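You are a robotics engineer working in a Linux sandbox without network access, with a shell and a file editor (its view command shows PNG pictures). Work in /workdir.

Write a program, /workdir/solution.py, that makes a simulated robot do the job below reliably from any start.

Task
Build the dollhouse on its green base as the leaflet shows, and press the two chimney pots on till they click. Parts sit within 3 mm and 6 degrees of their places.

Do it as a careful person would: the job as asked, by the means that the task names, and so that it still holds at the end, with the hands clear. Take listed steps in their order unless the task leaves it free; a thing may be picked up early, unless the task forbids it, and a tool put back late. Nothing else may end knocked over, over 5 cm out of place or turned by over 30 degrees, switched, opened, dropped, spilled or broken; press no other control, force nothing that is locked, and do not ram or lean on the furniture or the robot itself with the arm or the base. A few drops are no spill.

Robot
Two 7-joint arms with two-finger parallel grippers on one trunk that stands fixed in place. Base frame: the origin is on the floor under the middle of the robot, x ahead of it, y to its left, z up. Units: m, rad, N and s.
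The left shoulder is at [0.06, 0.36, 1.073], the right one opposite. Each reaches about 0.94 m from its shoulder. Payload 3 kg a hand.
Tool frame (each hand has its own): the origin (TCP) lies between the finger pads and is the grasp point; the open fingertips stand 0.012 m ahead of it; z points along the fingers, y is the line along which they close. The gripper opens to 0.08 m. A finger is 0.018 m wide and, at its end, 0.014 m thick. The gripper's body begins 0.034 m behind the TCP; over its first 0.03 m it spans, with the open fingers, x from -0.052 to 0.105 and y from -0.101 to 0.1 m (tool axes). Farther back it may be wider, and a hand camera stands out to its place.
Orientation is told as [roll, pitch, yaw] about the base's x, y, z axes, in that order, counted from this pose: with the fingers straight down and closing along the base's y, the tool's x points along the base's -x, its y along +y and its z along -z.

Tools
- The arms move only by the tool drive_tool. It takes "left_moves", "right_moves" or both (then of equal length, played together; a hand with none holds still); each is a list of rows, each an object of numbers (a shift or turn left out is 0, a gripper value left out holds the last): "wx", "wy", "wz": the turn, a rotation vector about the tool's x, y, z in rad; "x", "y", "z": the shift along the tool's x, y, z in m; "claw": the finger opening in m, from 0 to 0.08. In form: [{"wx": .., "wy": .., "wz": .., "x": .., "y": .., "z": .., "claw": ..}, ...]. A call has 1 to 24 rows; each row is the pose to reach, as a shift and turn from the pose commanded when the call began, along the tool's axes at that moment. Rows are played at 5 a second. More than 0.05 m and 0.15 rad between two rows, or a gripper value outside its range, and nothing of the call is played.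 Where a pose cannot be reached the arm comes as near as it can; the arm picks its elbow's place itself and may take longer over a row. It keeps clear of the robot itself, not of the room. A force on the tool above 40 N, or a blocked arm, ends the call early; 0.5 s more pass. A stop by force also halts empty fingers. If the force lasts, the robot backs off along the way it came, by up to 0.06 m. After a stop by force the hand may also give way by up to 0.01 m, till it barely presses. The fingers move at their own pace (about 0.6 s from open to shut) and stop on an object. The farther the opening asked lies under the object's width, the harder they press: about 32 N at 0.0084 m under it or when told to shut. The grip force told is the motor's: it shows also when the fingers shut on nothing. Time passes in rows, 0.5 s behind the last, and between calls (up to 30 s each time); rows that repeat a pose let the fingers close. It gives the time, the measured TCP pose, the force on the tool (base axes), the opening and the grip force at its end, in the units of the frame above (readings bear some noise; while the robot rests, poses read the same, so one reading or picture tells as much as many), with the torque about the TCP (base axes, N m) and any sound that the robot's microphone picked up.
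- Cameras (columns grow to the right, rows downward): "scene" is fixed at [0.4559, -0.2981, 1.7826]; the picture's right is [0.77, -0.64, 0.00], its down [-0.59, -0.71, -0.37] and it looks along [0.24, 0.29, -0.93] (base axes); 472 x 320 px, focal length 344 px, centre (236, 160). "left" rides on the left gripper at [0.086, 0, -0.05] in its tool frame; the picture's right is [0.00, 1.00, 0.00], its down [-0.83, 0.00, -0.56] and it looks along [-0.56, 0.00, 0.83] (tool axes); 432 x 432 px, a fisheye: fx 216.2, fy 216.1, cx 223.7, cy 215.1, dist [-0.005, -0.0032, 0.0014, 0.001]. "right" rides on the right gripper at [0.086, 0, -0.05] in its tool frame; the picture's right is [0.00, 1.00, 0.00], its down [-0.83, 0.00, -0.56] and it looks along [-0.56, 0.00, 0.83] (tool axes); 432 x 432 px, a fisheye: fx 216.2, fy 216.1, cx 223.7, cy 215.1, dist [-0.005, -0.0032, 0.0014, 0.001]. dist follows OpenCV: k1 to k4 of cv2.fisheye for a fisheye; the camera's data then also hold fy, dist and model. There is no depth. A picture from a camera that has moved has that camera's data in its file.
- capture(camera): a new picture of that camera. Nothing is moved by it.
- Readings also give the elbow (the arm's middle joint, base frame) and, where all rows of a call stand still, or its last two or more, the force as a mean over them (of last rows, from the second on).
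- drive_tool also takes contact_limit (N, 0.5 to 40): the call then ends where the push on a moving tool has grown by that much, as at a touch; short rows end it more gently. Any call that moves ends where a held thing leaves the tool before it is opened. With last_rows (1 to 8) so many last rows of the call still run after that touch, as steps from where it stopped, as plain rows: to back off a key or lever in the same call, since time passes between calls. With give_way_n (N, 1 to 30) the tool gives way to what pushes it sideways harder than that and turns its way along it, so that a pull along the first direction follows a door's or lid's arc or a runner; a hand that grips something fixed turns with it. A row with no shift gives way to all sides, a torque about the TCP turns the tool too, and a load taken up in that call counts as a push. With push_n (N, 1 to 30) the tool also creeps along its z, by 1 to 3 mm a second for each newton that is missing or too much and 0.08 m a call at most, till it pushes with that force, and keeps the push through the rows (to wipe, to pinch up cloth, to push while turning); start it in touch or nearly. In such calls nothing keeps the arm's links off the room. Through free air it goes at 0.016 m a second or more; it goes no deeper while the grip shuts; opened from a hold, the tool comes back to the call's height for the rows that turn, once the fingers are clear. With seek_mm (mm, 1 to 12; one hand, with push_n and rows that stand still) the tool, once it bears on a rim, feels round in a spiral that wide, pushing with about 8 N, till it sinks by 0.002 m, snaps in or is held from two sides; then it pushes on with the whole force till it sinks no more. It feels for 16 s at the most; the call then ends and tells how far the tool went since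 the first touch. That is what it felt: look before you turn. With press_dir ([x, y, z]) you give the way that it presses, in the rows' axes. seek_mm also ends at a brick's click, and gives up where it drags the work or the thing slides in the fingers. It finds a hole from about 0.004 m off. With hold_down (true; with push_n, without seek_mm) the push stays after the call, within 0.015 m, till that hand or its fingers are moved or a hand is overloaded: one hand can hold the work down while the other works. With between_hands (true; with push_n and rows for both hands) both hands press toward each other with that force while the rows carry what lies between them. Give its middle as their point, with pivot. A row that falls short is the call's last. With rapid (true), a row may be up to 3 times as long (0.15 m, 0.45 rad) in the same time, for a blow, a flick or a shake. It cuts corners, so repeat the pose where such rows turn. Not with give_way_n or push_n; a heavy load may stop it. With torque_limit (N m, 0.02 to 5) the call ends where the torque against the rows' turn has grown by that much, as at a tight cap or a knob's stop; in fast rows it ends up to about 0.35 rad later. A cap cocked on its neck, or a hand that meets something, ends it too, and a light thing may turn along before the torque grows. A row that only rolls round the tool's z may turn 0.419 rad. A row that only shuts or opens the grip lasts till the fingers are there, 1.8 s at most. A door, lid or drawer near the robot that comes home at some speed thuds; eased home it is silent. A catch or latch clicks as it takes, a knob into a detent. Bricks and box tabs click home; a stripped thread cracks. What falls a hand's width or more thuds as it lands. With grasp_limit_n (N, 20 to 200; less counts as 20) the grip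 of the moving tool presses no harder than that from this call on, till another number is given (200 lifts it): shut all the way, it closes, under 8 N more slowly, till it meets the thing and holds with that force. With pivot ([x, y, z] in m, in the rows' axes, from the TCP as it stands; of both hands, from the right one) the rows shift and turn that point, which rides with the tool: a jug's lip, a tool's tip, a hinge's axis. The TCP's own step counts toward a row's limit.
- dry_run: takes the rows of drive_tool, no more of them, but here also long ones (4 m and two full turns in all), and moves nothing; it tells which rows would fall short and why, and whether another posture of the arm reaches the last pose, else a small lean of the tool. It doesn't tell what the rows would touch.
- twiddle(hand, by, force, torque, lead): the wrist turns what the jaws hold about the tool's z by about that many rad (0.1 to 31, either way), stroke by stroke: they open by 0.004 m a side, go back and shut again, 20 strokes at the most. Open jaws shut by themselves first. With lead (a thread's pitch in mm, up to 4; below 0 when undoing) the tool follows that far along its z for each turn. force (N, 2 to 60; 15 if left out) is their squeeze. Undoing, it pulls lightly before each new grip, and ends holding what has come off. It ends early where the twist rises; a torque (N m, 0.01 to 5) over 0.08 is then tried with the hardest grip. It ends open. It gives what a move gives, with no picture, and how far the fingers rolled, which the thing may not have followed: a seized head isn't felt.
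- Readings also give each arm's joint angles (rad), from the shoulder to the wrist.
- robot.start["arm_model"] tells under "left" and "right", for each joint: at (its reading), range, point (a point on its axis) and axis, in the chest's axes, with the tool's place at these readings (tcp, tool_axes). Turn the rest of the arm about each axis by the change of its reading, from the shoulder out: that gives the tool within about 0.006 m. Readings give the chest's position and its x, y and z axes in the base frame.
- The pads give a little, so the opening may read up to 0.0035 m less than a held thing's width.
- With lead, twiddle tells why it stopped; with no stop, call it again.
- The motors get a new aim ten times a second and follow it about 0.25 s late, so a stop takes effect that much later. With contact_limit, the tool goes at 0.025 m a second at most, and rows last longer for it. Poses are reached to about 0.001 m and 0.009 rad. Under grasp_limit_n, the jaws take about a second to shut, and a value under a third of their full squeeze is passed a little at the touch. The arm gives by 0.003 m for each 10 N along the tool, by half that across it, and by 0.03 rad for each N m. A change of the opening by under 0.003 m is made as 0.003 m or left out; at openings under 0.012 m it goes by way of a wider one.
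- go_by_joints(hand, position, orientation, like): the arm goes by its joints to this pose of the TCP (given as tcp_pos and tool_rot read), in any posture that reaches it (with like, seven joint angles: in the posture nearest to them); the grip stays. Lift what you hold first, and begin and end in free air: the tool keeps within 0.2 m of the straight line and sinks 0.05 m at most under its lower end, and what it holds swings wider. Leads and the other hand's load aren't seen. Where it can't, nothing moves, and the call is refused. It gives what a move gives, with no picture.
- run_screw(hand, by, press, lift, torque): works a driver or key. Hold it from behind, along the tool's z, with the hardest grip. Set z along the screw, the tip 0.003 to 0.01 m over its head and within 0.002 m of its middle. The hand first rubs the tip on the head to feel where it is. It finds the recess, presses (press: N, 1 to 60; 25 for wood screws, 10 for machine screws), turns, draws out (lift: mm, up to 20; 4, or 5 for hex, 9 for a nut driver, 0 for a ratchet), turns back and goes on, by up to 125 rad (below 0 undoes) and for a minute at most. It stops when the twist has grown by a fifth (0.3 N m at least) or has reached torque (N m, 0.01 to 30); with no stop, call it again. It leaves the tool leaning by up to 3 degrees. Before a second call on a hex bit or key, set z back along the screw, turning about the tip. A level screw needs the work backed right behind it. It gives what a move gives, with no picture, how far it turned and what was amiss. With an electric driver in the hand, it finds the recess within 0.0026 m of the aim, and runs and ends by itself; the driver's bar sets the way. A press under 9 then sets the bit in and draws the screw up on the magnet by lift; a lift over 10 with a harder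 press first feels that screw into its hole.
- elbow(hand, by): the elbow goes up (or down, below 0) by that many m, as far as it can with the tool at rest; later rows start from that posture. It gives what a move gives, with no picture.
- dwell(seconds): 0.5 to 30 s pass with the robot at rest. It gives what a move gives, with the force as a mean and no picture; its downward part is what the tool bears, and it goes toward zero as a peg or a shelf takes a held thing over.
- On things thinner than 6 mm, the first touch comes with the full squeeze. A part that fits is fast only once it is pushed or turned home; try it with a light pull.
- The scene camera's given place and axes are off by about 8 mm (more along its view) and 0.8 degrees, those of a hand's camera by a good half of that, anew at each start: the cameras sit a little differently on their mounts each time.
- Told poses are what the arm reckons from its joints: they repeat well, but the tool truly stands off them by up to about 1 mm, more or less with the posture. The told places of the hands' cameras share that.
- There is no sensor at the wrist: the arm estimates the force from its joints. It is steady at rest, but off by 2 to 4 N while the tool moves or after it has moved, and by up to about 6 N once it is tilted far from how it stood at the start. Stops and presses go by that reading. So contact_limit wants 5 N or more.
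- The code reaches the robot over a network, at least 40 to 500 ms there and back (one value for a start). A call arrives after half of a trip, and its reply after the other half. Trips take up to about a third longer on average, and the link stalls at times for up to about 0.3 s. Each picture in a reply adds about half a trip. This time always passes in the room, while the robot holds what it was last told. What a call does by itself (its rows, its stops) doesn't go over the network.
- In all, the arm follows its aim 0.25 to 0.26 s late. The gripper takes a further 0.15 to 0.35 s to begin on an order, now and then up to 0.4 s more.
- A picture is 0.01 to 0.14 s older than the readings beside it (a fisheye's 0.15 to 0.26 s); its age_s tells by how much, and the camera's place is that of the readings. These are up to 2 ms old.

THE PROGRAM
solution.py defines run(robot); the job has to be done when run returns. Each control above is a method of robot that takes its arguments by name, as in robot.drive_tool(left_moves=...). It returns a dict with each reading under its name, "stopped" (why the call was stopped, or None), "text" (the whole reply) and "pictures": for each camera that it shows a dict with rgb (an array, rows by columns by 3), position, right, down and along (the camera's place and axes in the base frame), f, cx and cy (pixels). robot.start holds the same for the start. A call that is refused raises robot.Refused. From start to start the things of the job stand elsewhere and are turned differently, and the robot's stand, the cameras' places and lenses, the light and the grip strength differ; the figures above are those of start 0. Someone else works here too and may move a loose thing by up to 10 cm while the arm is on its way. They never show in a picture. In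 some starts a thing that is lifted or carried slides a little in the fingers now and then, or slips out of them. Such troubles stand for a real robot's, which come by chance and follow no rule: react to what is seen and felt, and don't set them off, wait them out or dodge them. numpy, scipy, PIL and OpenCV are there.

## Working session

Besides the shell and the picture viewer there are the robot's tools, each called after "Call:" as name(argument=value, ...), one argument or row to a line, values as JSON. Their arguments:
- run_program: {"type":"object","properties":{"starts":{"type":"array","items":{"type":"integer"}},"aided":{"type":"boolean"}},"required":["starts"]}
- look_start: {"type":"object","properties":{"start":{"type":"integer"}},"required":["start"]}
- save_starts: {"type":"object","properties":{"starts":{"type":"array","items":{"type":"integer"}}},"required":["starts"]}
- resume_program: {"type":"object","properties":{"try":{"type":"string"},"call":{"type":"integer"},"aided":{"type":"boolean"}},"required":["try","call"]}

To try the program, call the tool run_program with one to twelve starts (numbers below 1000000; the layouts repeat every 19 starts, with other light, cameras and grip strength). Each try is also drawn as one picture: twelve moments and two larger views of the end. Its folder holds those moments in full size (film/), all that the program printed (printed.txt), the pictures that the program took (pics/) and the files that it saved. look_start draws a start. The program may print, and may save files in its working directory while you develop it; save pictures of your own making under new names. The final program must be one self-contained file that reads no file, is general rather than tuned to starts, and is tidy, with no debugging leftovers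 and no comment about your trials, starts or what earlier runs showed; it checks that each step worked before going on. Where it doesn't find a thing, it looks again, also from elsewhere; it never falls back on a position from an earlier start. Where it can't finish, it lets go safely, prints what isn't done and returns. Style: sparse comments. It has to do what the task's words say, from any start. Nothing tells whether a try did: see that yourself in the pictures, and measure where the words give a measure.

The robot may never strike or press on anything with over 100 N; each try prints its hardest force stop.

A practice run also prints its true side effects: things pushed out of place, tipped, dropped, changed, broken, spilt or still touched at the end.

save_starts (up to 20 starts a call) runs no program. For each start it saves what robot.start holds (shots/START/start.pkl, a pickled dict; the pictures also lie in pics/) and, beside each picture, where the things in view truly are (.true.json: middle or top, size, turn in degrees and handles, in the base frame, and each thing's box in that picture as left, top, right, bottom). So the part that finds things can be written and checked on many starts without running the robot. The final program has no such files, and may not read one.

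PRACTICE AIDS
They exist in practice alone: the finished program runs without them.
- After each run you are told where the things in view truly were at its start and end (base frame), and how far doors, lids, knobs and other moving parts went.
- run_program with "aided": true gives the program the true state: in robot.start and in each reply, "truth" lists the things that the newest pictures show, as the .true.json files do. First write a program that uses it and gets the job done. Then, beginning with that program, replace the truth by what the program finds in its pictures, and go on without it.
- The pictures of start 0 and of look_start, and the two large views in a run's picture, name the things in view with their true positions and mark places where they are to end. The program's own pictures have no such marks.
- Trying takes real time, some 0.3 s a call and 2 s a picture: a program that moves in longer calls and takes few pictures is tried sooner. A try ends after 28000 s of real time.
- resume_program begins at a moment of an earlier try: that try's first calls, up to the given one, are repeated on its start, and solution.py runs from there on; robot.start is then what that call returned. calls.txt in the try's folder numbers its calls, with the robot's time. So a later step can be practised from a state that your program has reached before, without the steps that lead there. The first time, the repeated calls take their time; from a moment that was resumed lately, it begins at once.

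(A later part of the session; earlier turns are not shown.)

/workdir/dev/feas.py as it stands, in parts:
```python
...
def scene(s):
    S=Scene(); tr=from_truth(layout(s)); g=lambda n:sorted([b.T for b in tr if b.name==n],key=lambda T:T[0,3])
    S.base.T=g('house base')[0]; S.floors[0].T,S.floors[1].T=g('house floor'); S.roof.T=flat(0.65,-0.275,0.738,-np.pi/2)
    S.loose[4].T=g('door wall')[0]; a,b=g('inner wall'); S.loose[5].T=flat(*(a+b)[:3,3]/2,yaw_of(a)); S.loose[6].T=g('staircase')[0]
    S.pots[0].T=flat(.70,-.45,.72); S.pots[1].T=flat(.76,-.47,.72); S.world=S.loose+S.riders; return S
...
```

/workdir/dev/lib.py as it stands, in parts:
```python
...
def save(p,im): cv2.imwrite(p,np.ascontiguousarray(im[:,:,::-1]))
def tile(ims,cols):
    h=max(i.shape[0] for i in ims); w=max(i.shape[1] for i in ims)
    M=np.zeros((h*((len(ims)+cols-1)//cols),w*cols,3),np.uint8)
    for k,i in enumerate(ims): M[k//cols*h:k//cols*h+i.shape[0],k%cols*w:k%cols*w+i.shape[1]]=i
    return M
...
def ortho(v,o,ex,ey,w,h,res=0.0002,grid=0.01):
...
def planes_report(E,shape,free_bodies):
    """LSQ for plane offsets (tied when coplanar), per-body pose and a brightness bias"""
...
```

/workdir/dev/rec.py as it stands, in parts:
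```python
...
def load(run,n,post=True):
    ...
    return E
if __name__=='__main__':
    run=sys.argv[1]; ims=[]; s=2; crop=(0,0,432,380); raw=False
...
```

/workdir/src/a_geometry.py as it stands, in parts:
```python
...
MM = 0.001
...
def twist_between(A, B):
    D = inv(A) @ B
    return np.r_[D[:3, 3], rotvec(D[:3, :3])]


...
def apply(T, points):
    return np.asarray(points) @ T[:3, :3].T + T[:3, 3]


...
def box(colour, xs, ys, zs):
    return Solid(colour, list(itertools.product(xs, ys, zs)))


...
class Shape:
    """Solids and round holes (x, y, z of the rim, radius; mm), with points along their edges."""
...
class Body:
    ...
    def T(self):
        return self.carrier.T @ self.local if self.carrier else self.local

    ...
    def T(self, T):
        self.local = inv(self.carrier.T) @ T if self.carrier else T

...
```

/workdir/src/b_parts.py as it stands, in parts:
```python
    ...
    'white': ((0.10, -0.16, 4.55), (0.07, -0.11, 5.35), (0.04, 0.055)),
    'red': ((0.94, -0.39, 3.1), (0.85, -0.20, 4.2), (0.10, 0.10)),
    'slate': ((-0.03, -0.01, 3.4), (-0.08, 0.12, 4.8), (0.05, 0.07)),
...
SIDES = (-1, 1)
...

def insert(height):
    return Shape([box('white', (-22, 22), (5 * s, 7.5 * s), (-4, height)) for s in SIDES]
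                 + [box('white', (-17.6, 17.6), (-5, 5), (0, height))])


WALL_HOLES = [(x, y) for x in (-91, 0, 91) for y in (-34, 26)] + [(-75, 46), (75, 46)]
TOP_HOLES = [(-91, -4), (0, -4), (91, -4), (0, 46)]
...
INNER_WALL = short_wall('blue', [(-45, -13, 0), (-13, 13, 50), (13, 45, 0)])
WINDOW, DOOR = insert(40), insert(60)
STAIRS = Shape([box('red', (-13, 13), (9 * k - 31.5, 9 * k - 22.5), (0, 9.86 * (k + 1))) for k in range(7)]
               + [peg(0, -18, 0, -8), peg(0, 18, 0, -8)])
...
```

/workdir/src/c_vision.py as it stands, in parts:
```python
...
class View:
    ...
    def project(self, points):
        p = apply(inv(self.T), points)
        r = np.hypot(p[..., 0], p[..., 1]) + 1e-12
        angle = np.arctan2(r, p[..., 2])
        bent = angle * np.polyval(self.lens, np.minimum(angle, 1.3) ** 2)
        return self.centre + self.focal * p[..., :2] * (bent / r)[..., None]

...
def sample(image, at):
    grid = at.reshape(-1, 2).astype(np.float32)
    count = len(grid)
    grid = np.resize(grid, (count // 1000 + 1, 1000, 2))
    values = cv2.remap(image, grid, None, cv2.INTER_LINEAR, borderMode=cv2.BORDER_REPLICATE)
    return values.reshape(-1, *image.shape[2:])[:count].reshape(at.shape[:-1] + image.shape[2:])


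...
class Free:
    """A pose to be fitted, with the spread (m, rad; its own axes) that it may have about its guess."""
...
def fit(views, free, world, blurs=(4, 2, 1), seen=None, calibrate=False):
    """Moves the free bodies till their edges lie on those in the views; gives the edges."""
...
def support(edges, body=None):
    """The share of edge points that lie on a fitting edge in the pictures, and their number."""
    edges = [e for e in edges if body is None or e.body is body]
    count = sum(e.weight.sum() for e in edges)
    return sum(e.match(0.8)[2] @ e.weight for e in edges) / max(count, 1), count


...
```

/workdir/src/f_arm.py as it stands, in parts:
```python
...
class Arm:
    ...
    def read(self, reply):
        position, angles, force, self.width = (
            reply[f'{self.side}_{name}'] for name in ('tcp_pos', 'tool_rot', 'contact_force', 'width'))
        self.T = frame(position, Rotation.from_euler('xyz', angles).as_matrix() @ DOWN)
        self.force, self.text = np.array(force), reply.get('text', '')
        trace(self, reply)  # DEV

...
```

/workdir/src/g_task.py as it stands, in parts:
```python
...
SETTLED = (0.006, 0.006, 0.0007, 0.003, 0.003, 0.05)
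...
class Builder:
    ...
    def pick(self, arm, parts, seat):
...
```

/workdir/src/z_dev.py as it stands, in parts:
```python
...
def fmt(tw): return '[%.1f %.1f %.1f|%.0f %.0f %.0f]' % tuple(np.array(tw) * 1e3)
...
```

View /workdir/v/a.png

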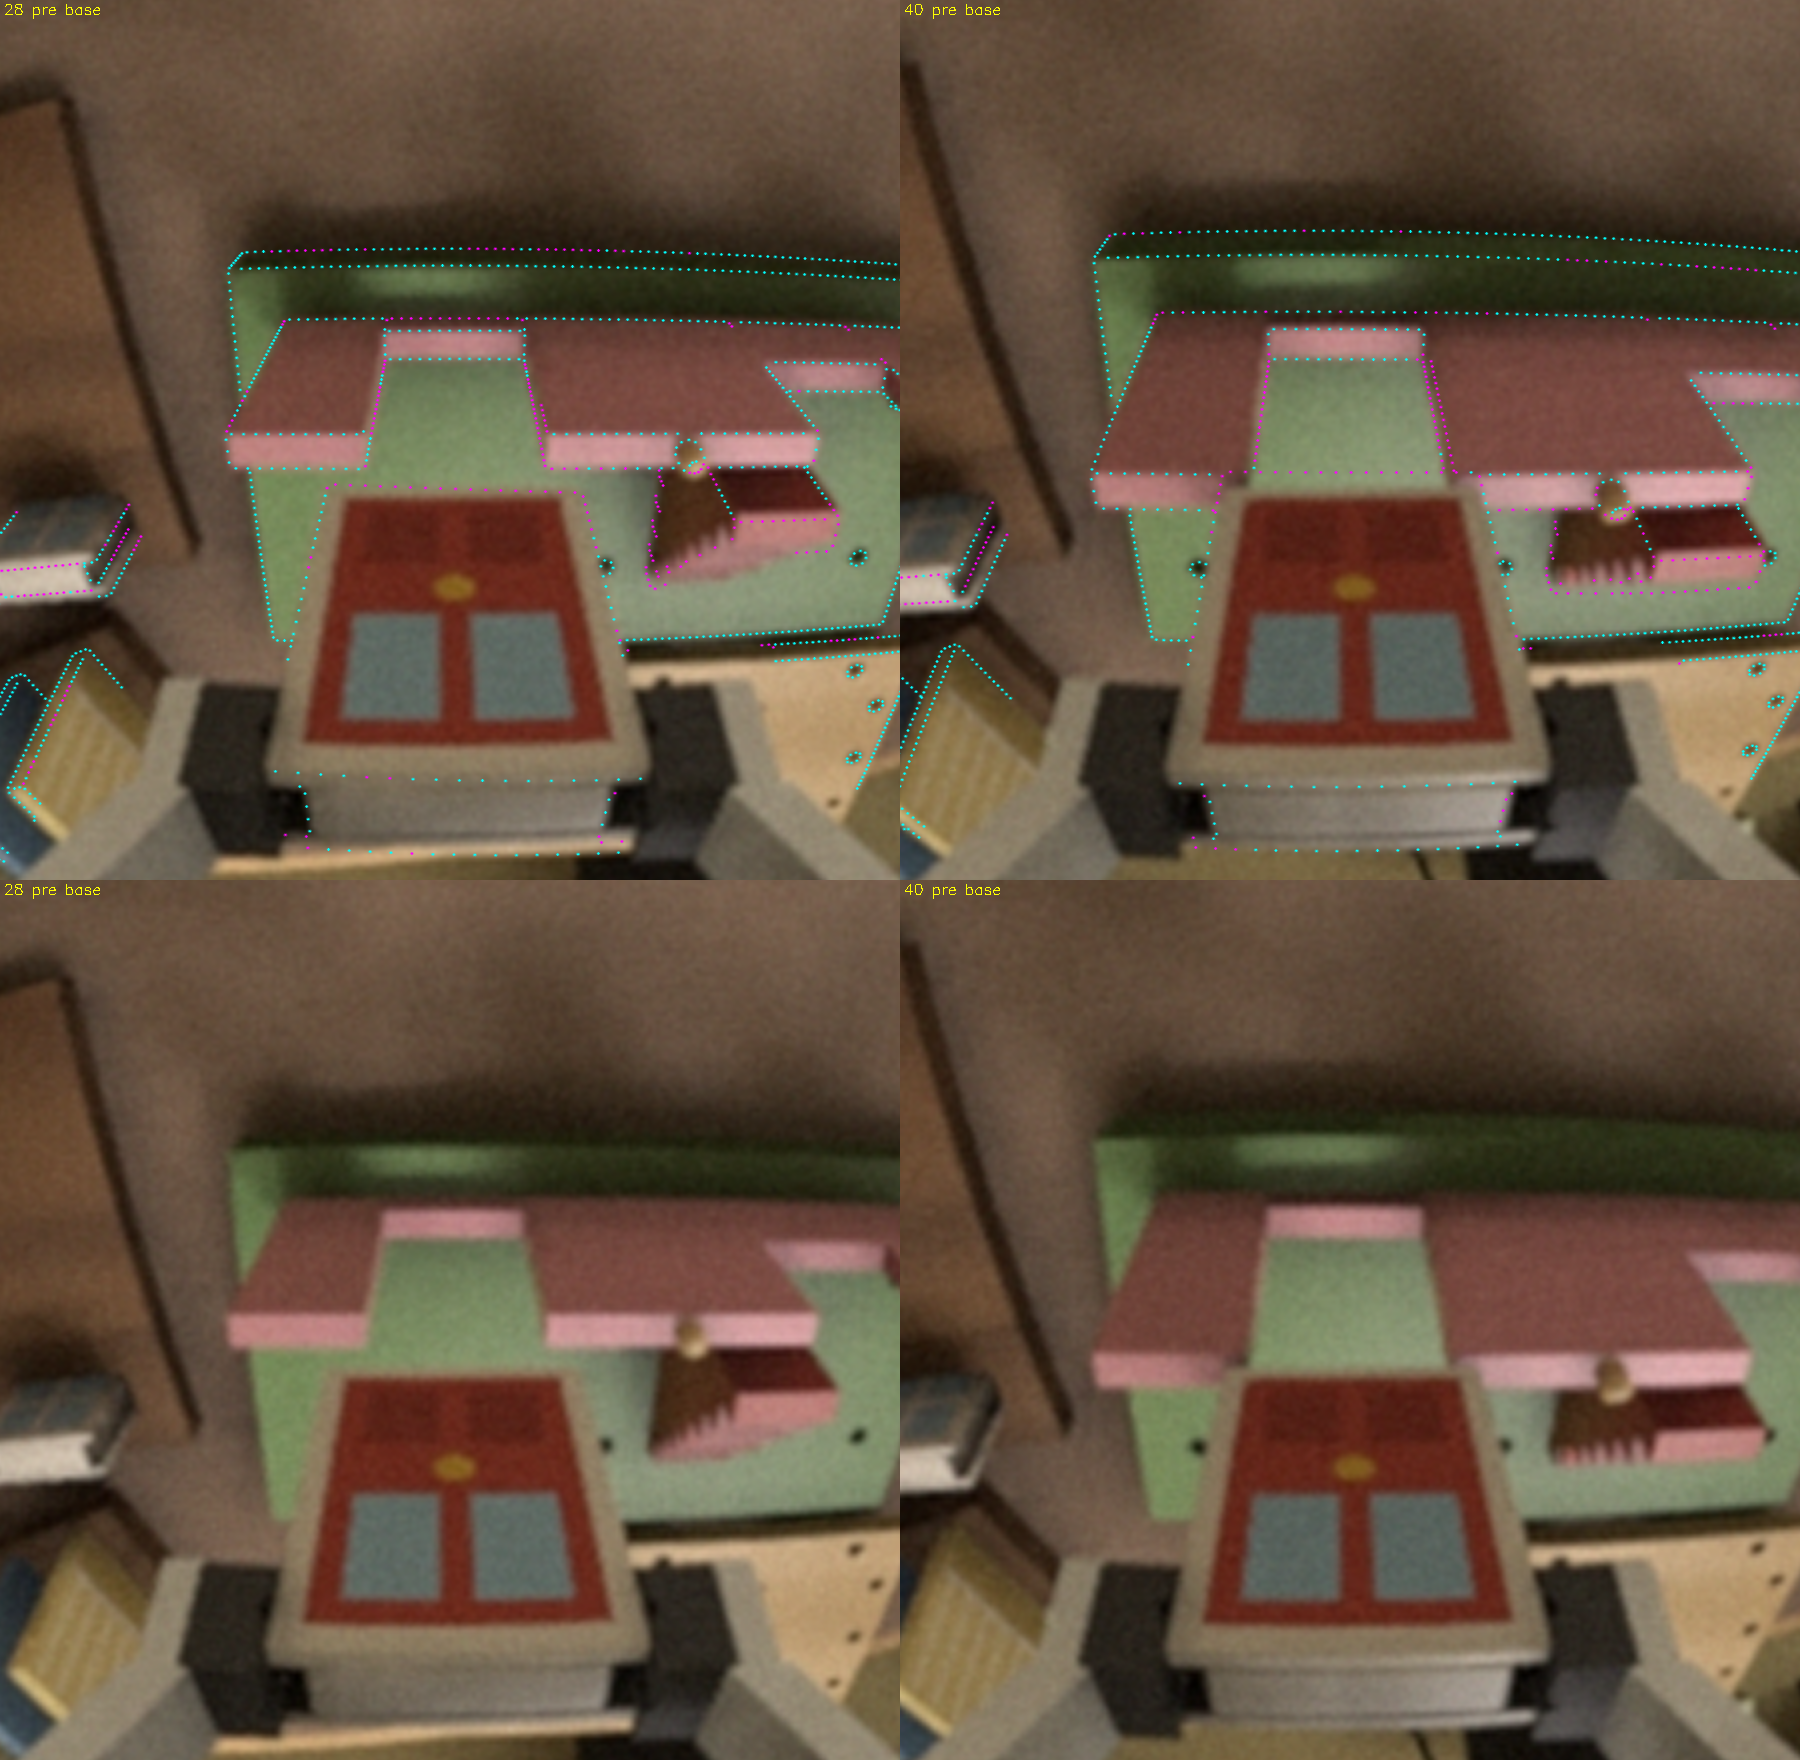

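```bash
cd /workdir/dev; cat > t1.py <<'E'
from rec import *
ims=[]
for run,n,name,post in (('014_start21',28,'door',False),('014_start0',29,'door',False),('014_start0',28,'door',True),('014_start0',37,'w',True),('014_start0',34,'w',True)):
    b,arm,v=load(run,n,post); p=b.scene.door if name=='door' else b.scene.windows[0]; T=p.T
    ims.append(ortho(v,apply(T,[-0.03,0.0075,0.065]),T[:3,0],-T[:3,2],0.06,0.075,0.0002,0.005))
save('../v/a.png',cv2.convertScaleAbs(tile(ims,5),alpha=1.5))
E
python t1.py
```

```text
(no output)
```

View /workdir/v/a.png

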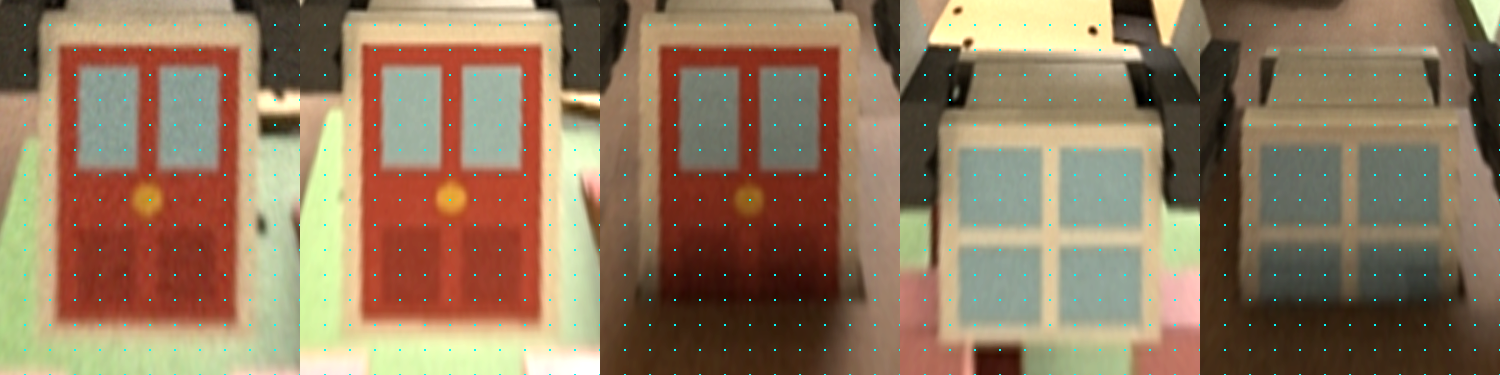

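```bash
cd /workdir/dev; python rec.py 014_start0 s4 c110,100,335,300 18 20 raw 18 20; cat > t1.py <<'E'
from rec import *
for run,n,name in (('014_start21',28,'door'),('014_start0',29,'door'),('014_start0',28,'door'),('014_start0',37,'w'),('014_start0',34,'w')):
    b,arm,v=load(run,n); p=b.scene.door if name=='door' else b.scene.windows[0]
    pts=np.array([[8,7.5,42],[0,7.5,42],[20,7.5,42]] if name=='door' else [[10,7.5,28],[0,7.5,28],[20,7.5,28]])*MM
    print(sample(v.tones,v.project(apply(p.T,pts)))-arm.tint)
E
python t1.py | tr -d '\n' | sed 's/\]\]/\n/g'
```

```text
[[-0.13 -0.09  4.65] [ 0.85 -0.35  3.83] [ 0.1  -0.26  4.83
[[-0.11 -0.08  4.77] [ 0.89 -0.35  3.89] [ 0.13 -0.25  4.93
[[-0.04 -0.09  4.36] [ 0.96 -0.44  3.46] [ 0.18 -0.26  4.56
[[-0.13 -0.06  4.7 ] [ 0.1  -0.22  4.9 ] [ 0.1  -0.23  4.76
[[-0.09 -0.08  4.34] [ 0.15 -0.23  4.52] [ 0.15 -0.26  4.48
```

View /workdir/v/a.png

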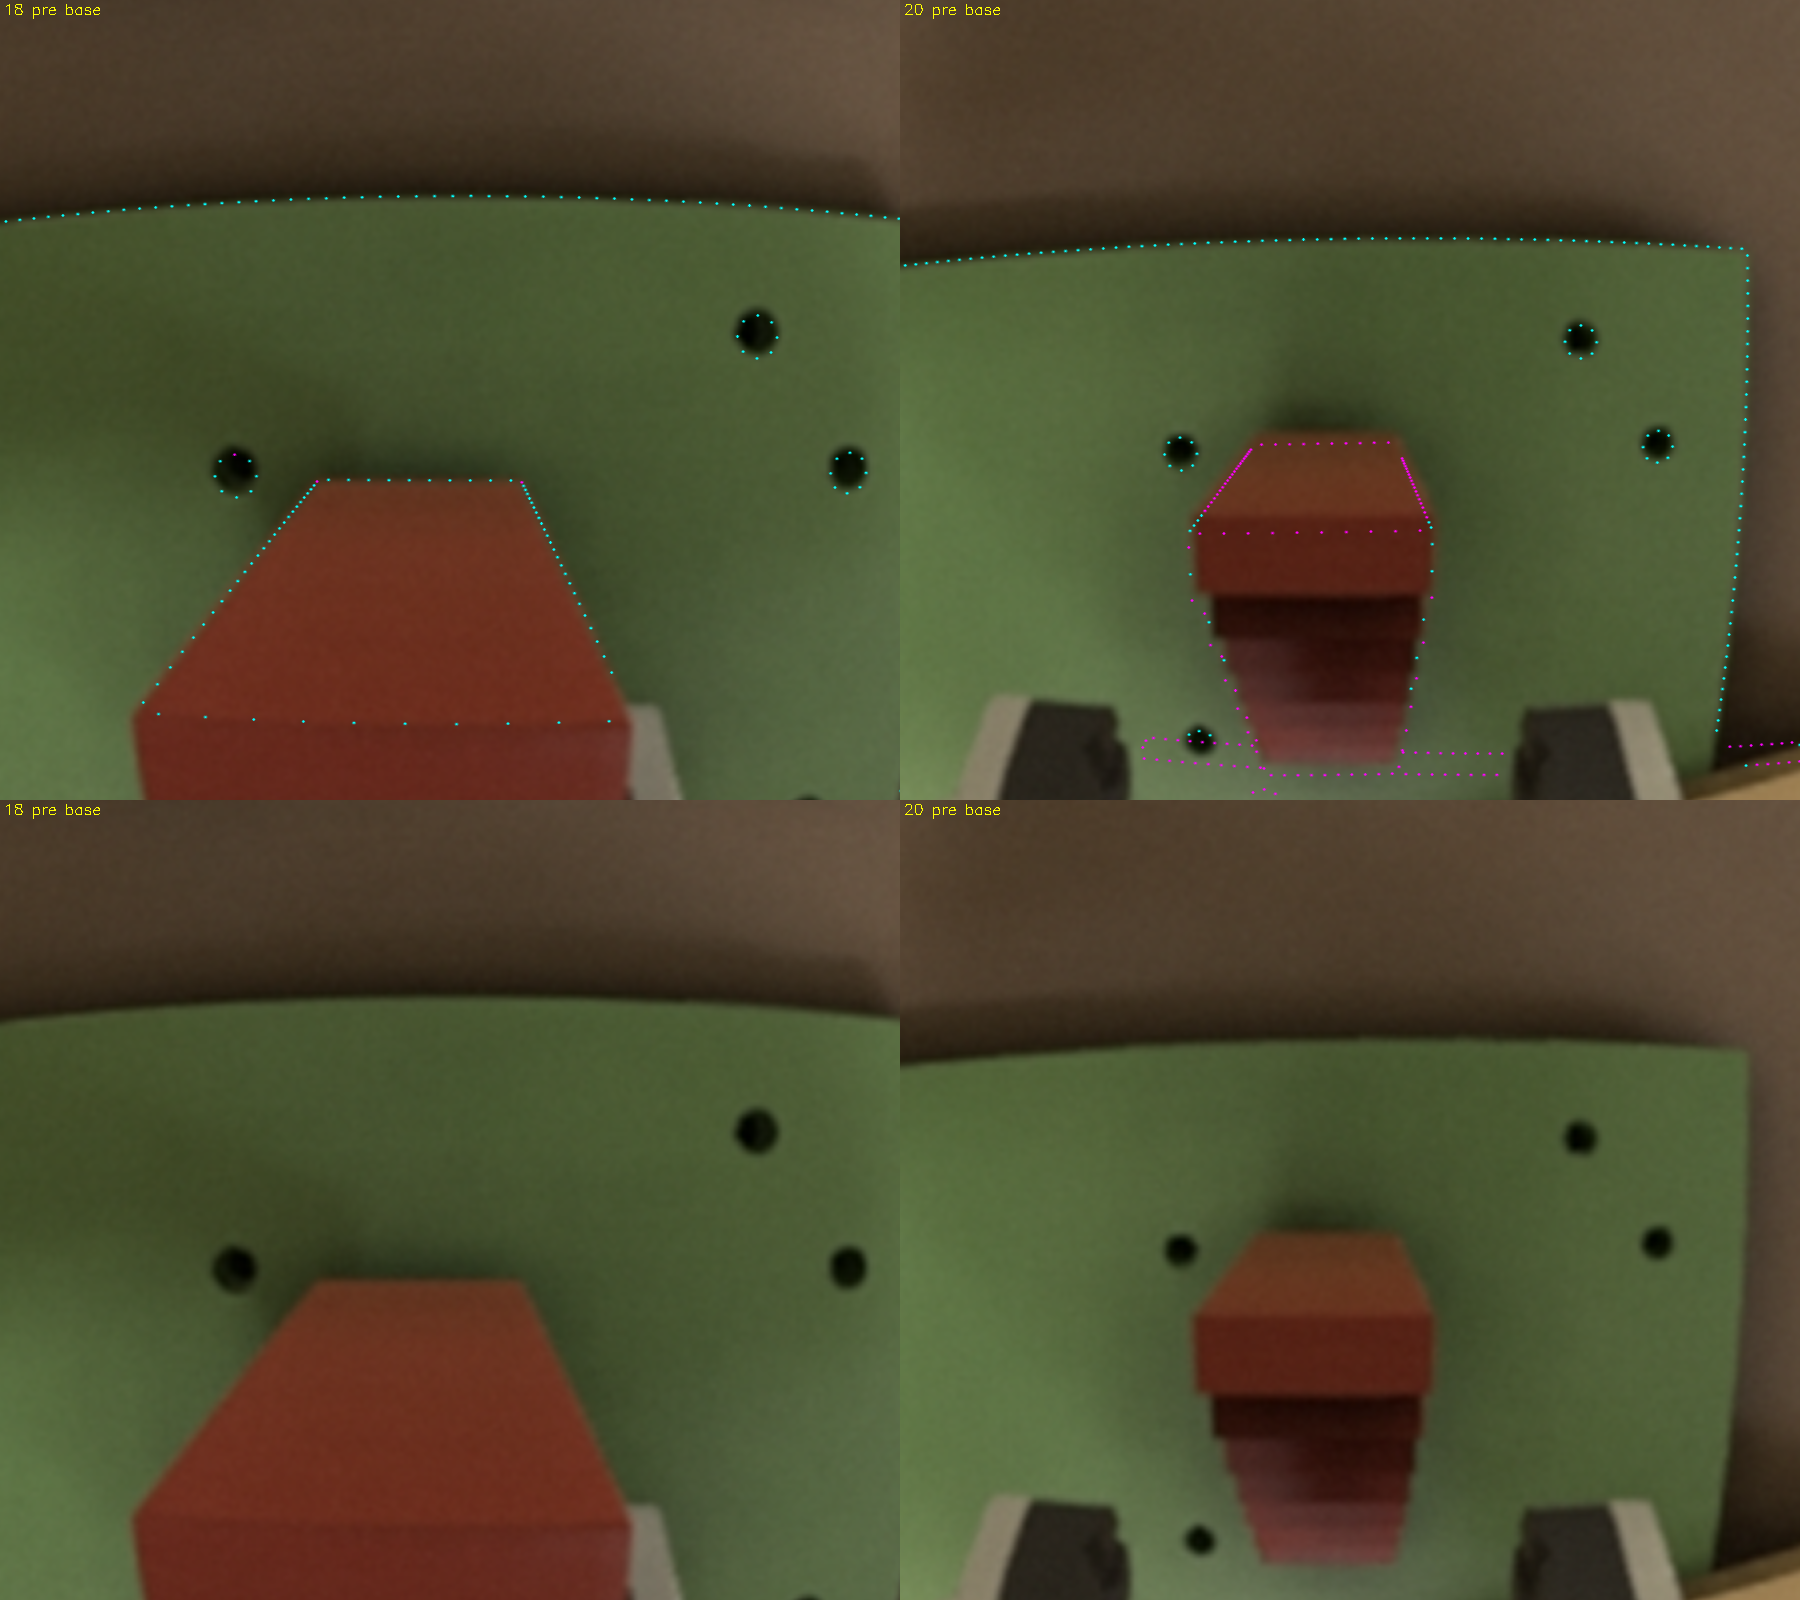

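```bash
cd /workdir; python - <<'E'
p='src/b_parts.py'; s=open(p).read()
s=s.replace("""    'red': (""","""    'glass': ((-0.06, -0.09, 4.2), (-0.15, -0.03, 5.0), (0.05, 0.05)),
    'red': (""")
old=s[s.index("def insert("):s.index("WALL_HOLES =")]
s=s.replace(old,'''def insert(height, panes, panel=()):
    """A door or window: two flanges on a core, with the panes and panel painted on them."""
    paint = [('glass', (a * s, b * s), zs, 7.6) for a, b, zs in panes for s in SIDES] + list(panel)
    return Shape([box('white', (-22, 22), (5 * s, 7.5 * s), (-4, height)) for s in SIDES]
                 + [box('white', (-17.6, 17.6), (-5, 5), (0, height))]
                 + [box(colour, xs, (7 * s, y * s), zs) for colour, xs, zs, y in paint for s in SIDES])


''')
s=s.replace("WINDOW, DOOR = insert(40), insert(60)","""WINDOW = insert(40, [(1.5, 18, (0, 16.5)), (1.5, 18, (19.5, 36))])
DOOR = insert(60, [(2, 14, (30.5, 52))], [('red', (-18, 18), (0, 56), 7.55)])""")
open(p,'w').write(s)
E
cd dev; cat > ms.py <<'E'
from rec import *
def gather(items,pick,ref=lambda b:b.base,skip=lambda b:[]):
    """views re-expressed in the frame of the refitted reference; returns views, body, world"""
    out=[]
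    for run,n in items:
        b,arm,v=load(run,n); p=pick(b); r=ref(b)
        marks=[m for m in b.scene.marks(r) if m is not p and m.shape not in (DOOR,WINDOW,STAIRS)]
        E=fit([v],[Free(r,SETTLED)],b.scene.world,(2,1.3),marks); out.append((b,v,p,r))
    return out
def report(items,pick,ref=lambda b:b.base,spread=(.002,.002,1e-5,1e-4,1e-4,1e-4)):
    allE=[];ps=[]
    for b,v,p,r in gather(items,pick,ref):
        E=fit([v],[Free(p,spread)],b.scene.world,(4,2,1.3)); allE+=E; ps.append(p)
        print(v.name,fmt(twist_between(r.T,p.T)),'%.2f/%d'%support(E))
    print(planes_report(allE,p.shape,ps))
if __name__=='__main__':
    report([('014_start0',n) for n in (20,23,24,26,29,35,42,46)]+[('014_start21',n) for n in (19,22,23,25,28)],lambda b:b.scene.stairs)
    report([('014_start0',n) for n in (32,35,36,39,42)],lambda b:b.scene.door)
    report([('014_start0',n) for n in (39,42,46)],lambda b:b.scene.windows[0])
E
python ms.py
```

```text
20 pre base [27.2 -2.1 18.0|0 0 -0] 0.54/73
23 pre base [27.4 -2.3 18.0|-0 -0 -0] 0.49/16
24 pre base [27.7 -4.7 18.0|0 0 0] 0.24/10
26 pre base [26.6 -2.3 18.0|-0 -0 -0] 0.40/26
29 pre base [26.6 -2.3 18.0|-0 -0 -0] 0.38/30
35 pre base [26.9 -4.1 18.0|0 0 -0] 0.52/13
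42 pre base [27.1 -2.5 18.0|0 0 -0] 0.50/59
46 pre base [26.8 -2.6 18.0|0 0 -0] 0.43/96
19 pre base [27.3 -1.2 18.0|-0 0 -0] 0.68/53
22 pre base [27.1 -2.4 18.0|-0 0 -0] 0.48/17
23 pre base [26.5 -3.8 18.0|-0 -0 0] 0.29/9
25 pre base [26.9 -1.9 18.0|-0 -0 0] 0.36/32
28 pre base [26.9 -2.2 18.0|-0 0 -0] 0.34/27
bias +0.10; -x -13.0>-12.8; -y 22.5>22.5; -y -31.5>-31.1; -z -0.0>-0.1; +z 39.4>39.4; +z 49.3>49.1; +z 59.2>59.1; +z 69.0>69.1; +z 9.9>9.8; +y 31.5>31.3; +x 13.0>12.8
32 pre base [-48.5 45.8 28.0|-0 0 0] 0.73/99
35 pre base [-48.1 45.8 28.0|-0 0 0] 0.58/58
36 pre base [-48.2 45.8 28.0|-0 0 0] 0.54/83
39 pre base [-48.0 45.9 28.0|-0 -0 0] 0.57/61
42 pre base [-47.5 45.6 28.0|-0 0 0] 0.58/43
bias -0.03; -x -17.6>-17.4; -x -18.0>-18.0; -x -22.0>-21.8; -y 5.0>4.9; -y -7.5>-7.2; -z 30.5>30.4; -z -0.0>0.5; +z 60.0>60.1; +y 7.5>7.3; +y 7.6>7.6; +x 22.0>21.8
39 pre base [48.0 46.1 48.0|0 0 0] 0.74/72
42 pre base [48.3 46.3 48.0|0 0 0] 0.78/36
46 pre base [47.8 46.0 48.0|0 -0 -0] 0.63/75
bias +0.09; -x -17.6>-17.4; -x -22.0>-21.7; -y 5.0>4.6; -y -7.5>-7.5; -z -4.0>-3.9; +z 40.0>40.5; +y 7.5>7.4; +y 7.6>8.4; +x 22.0>21.8
```

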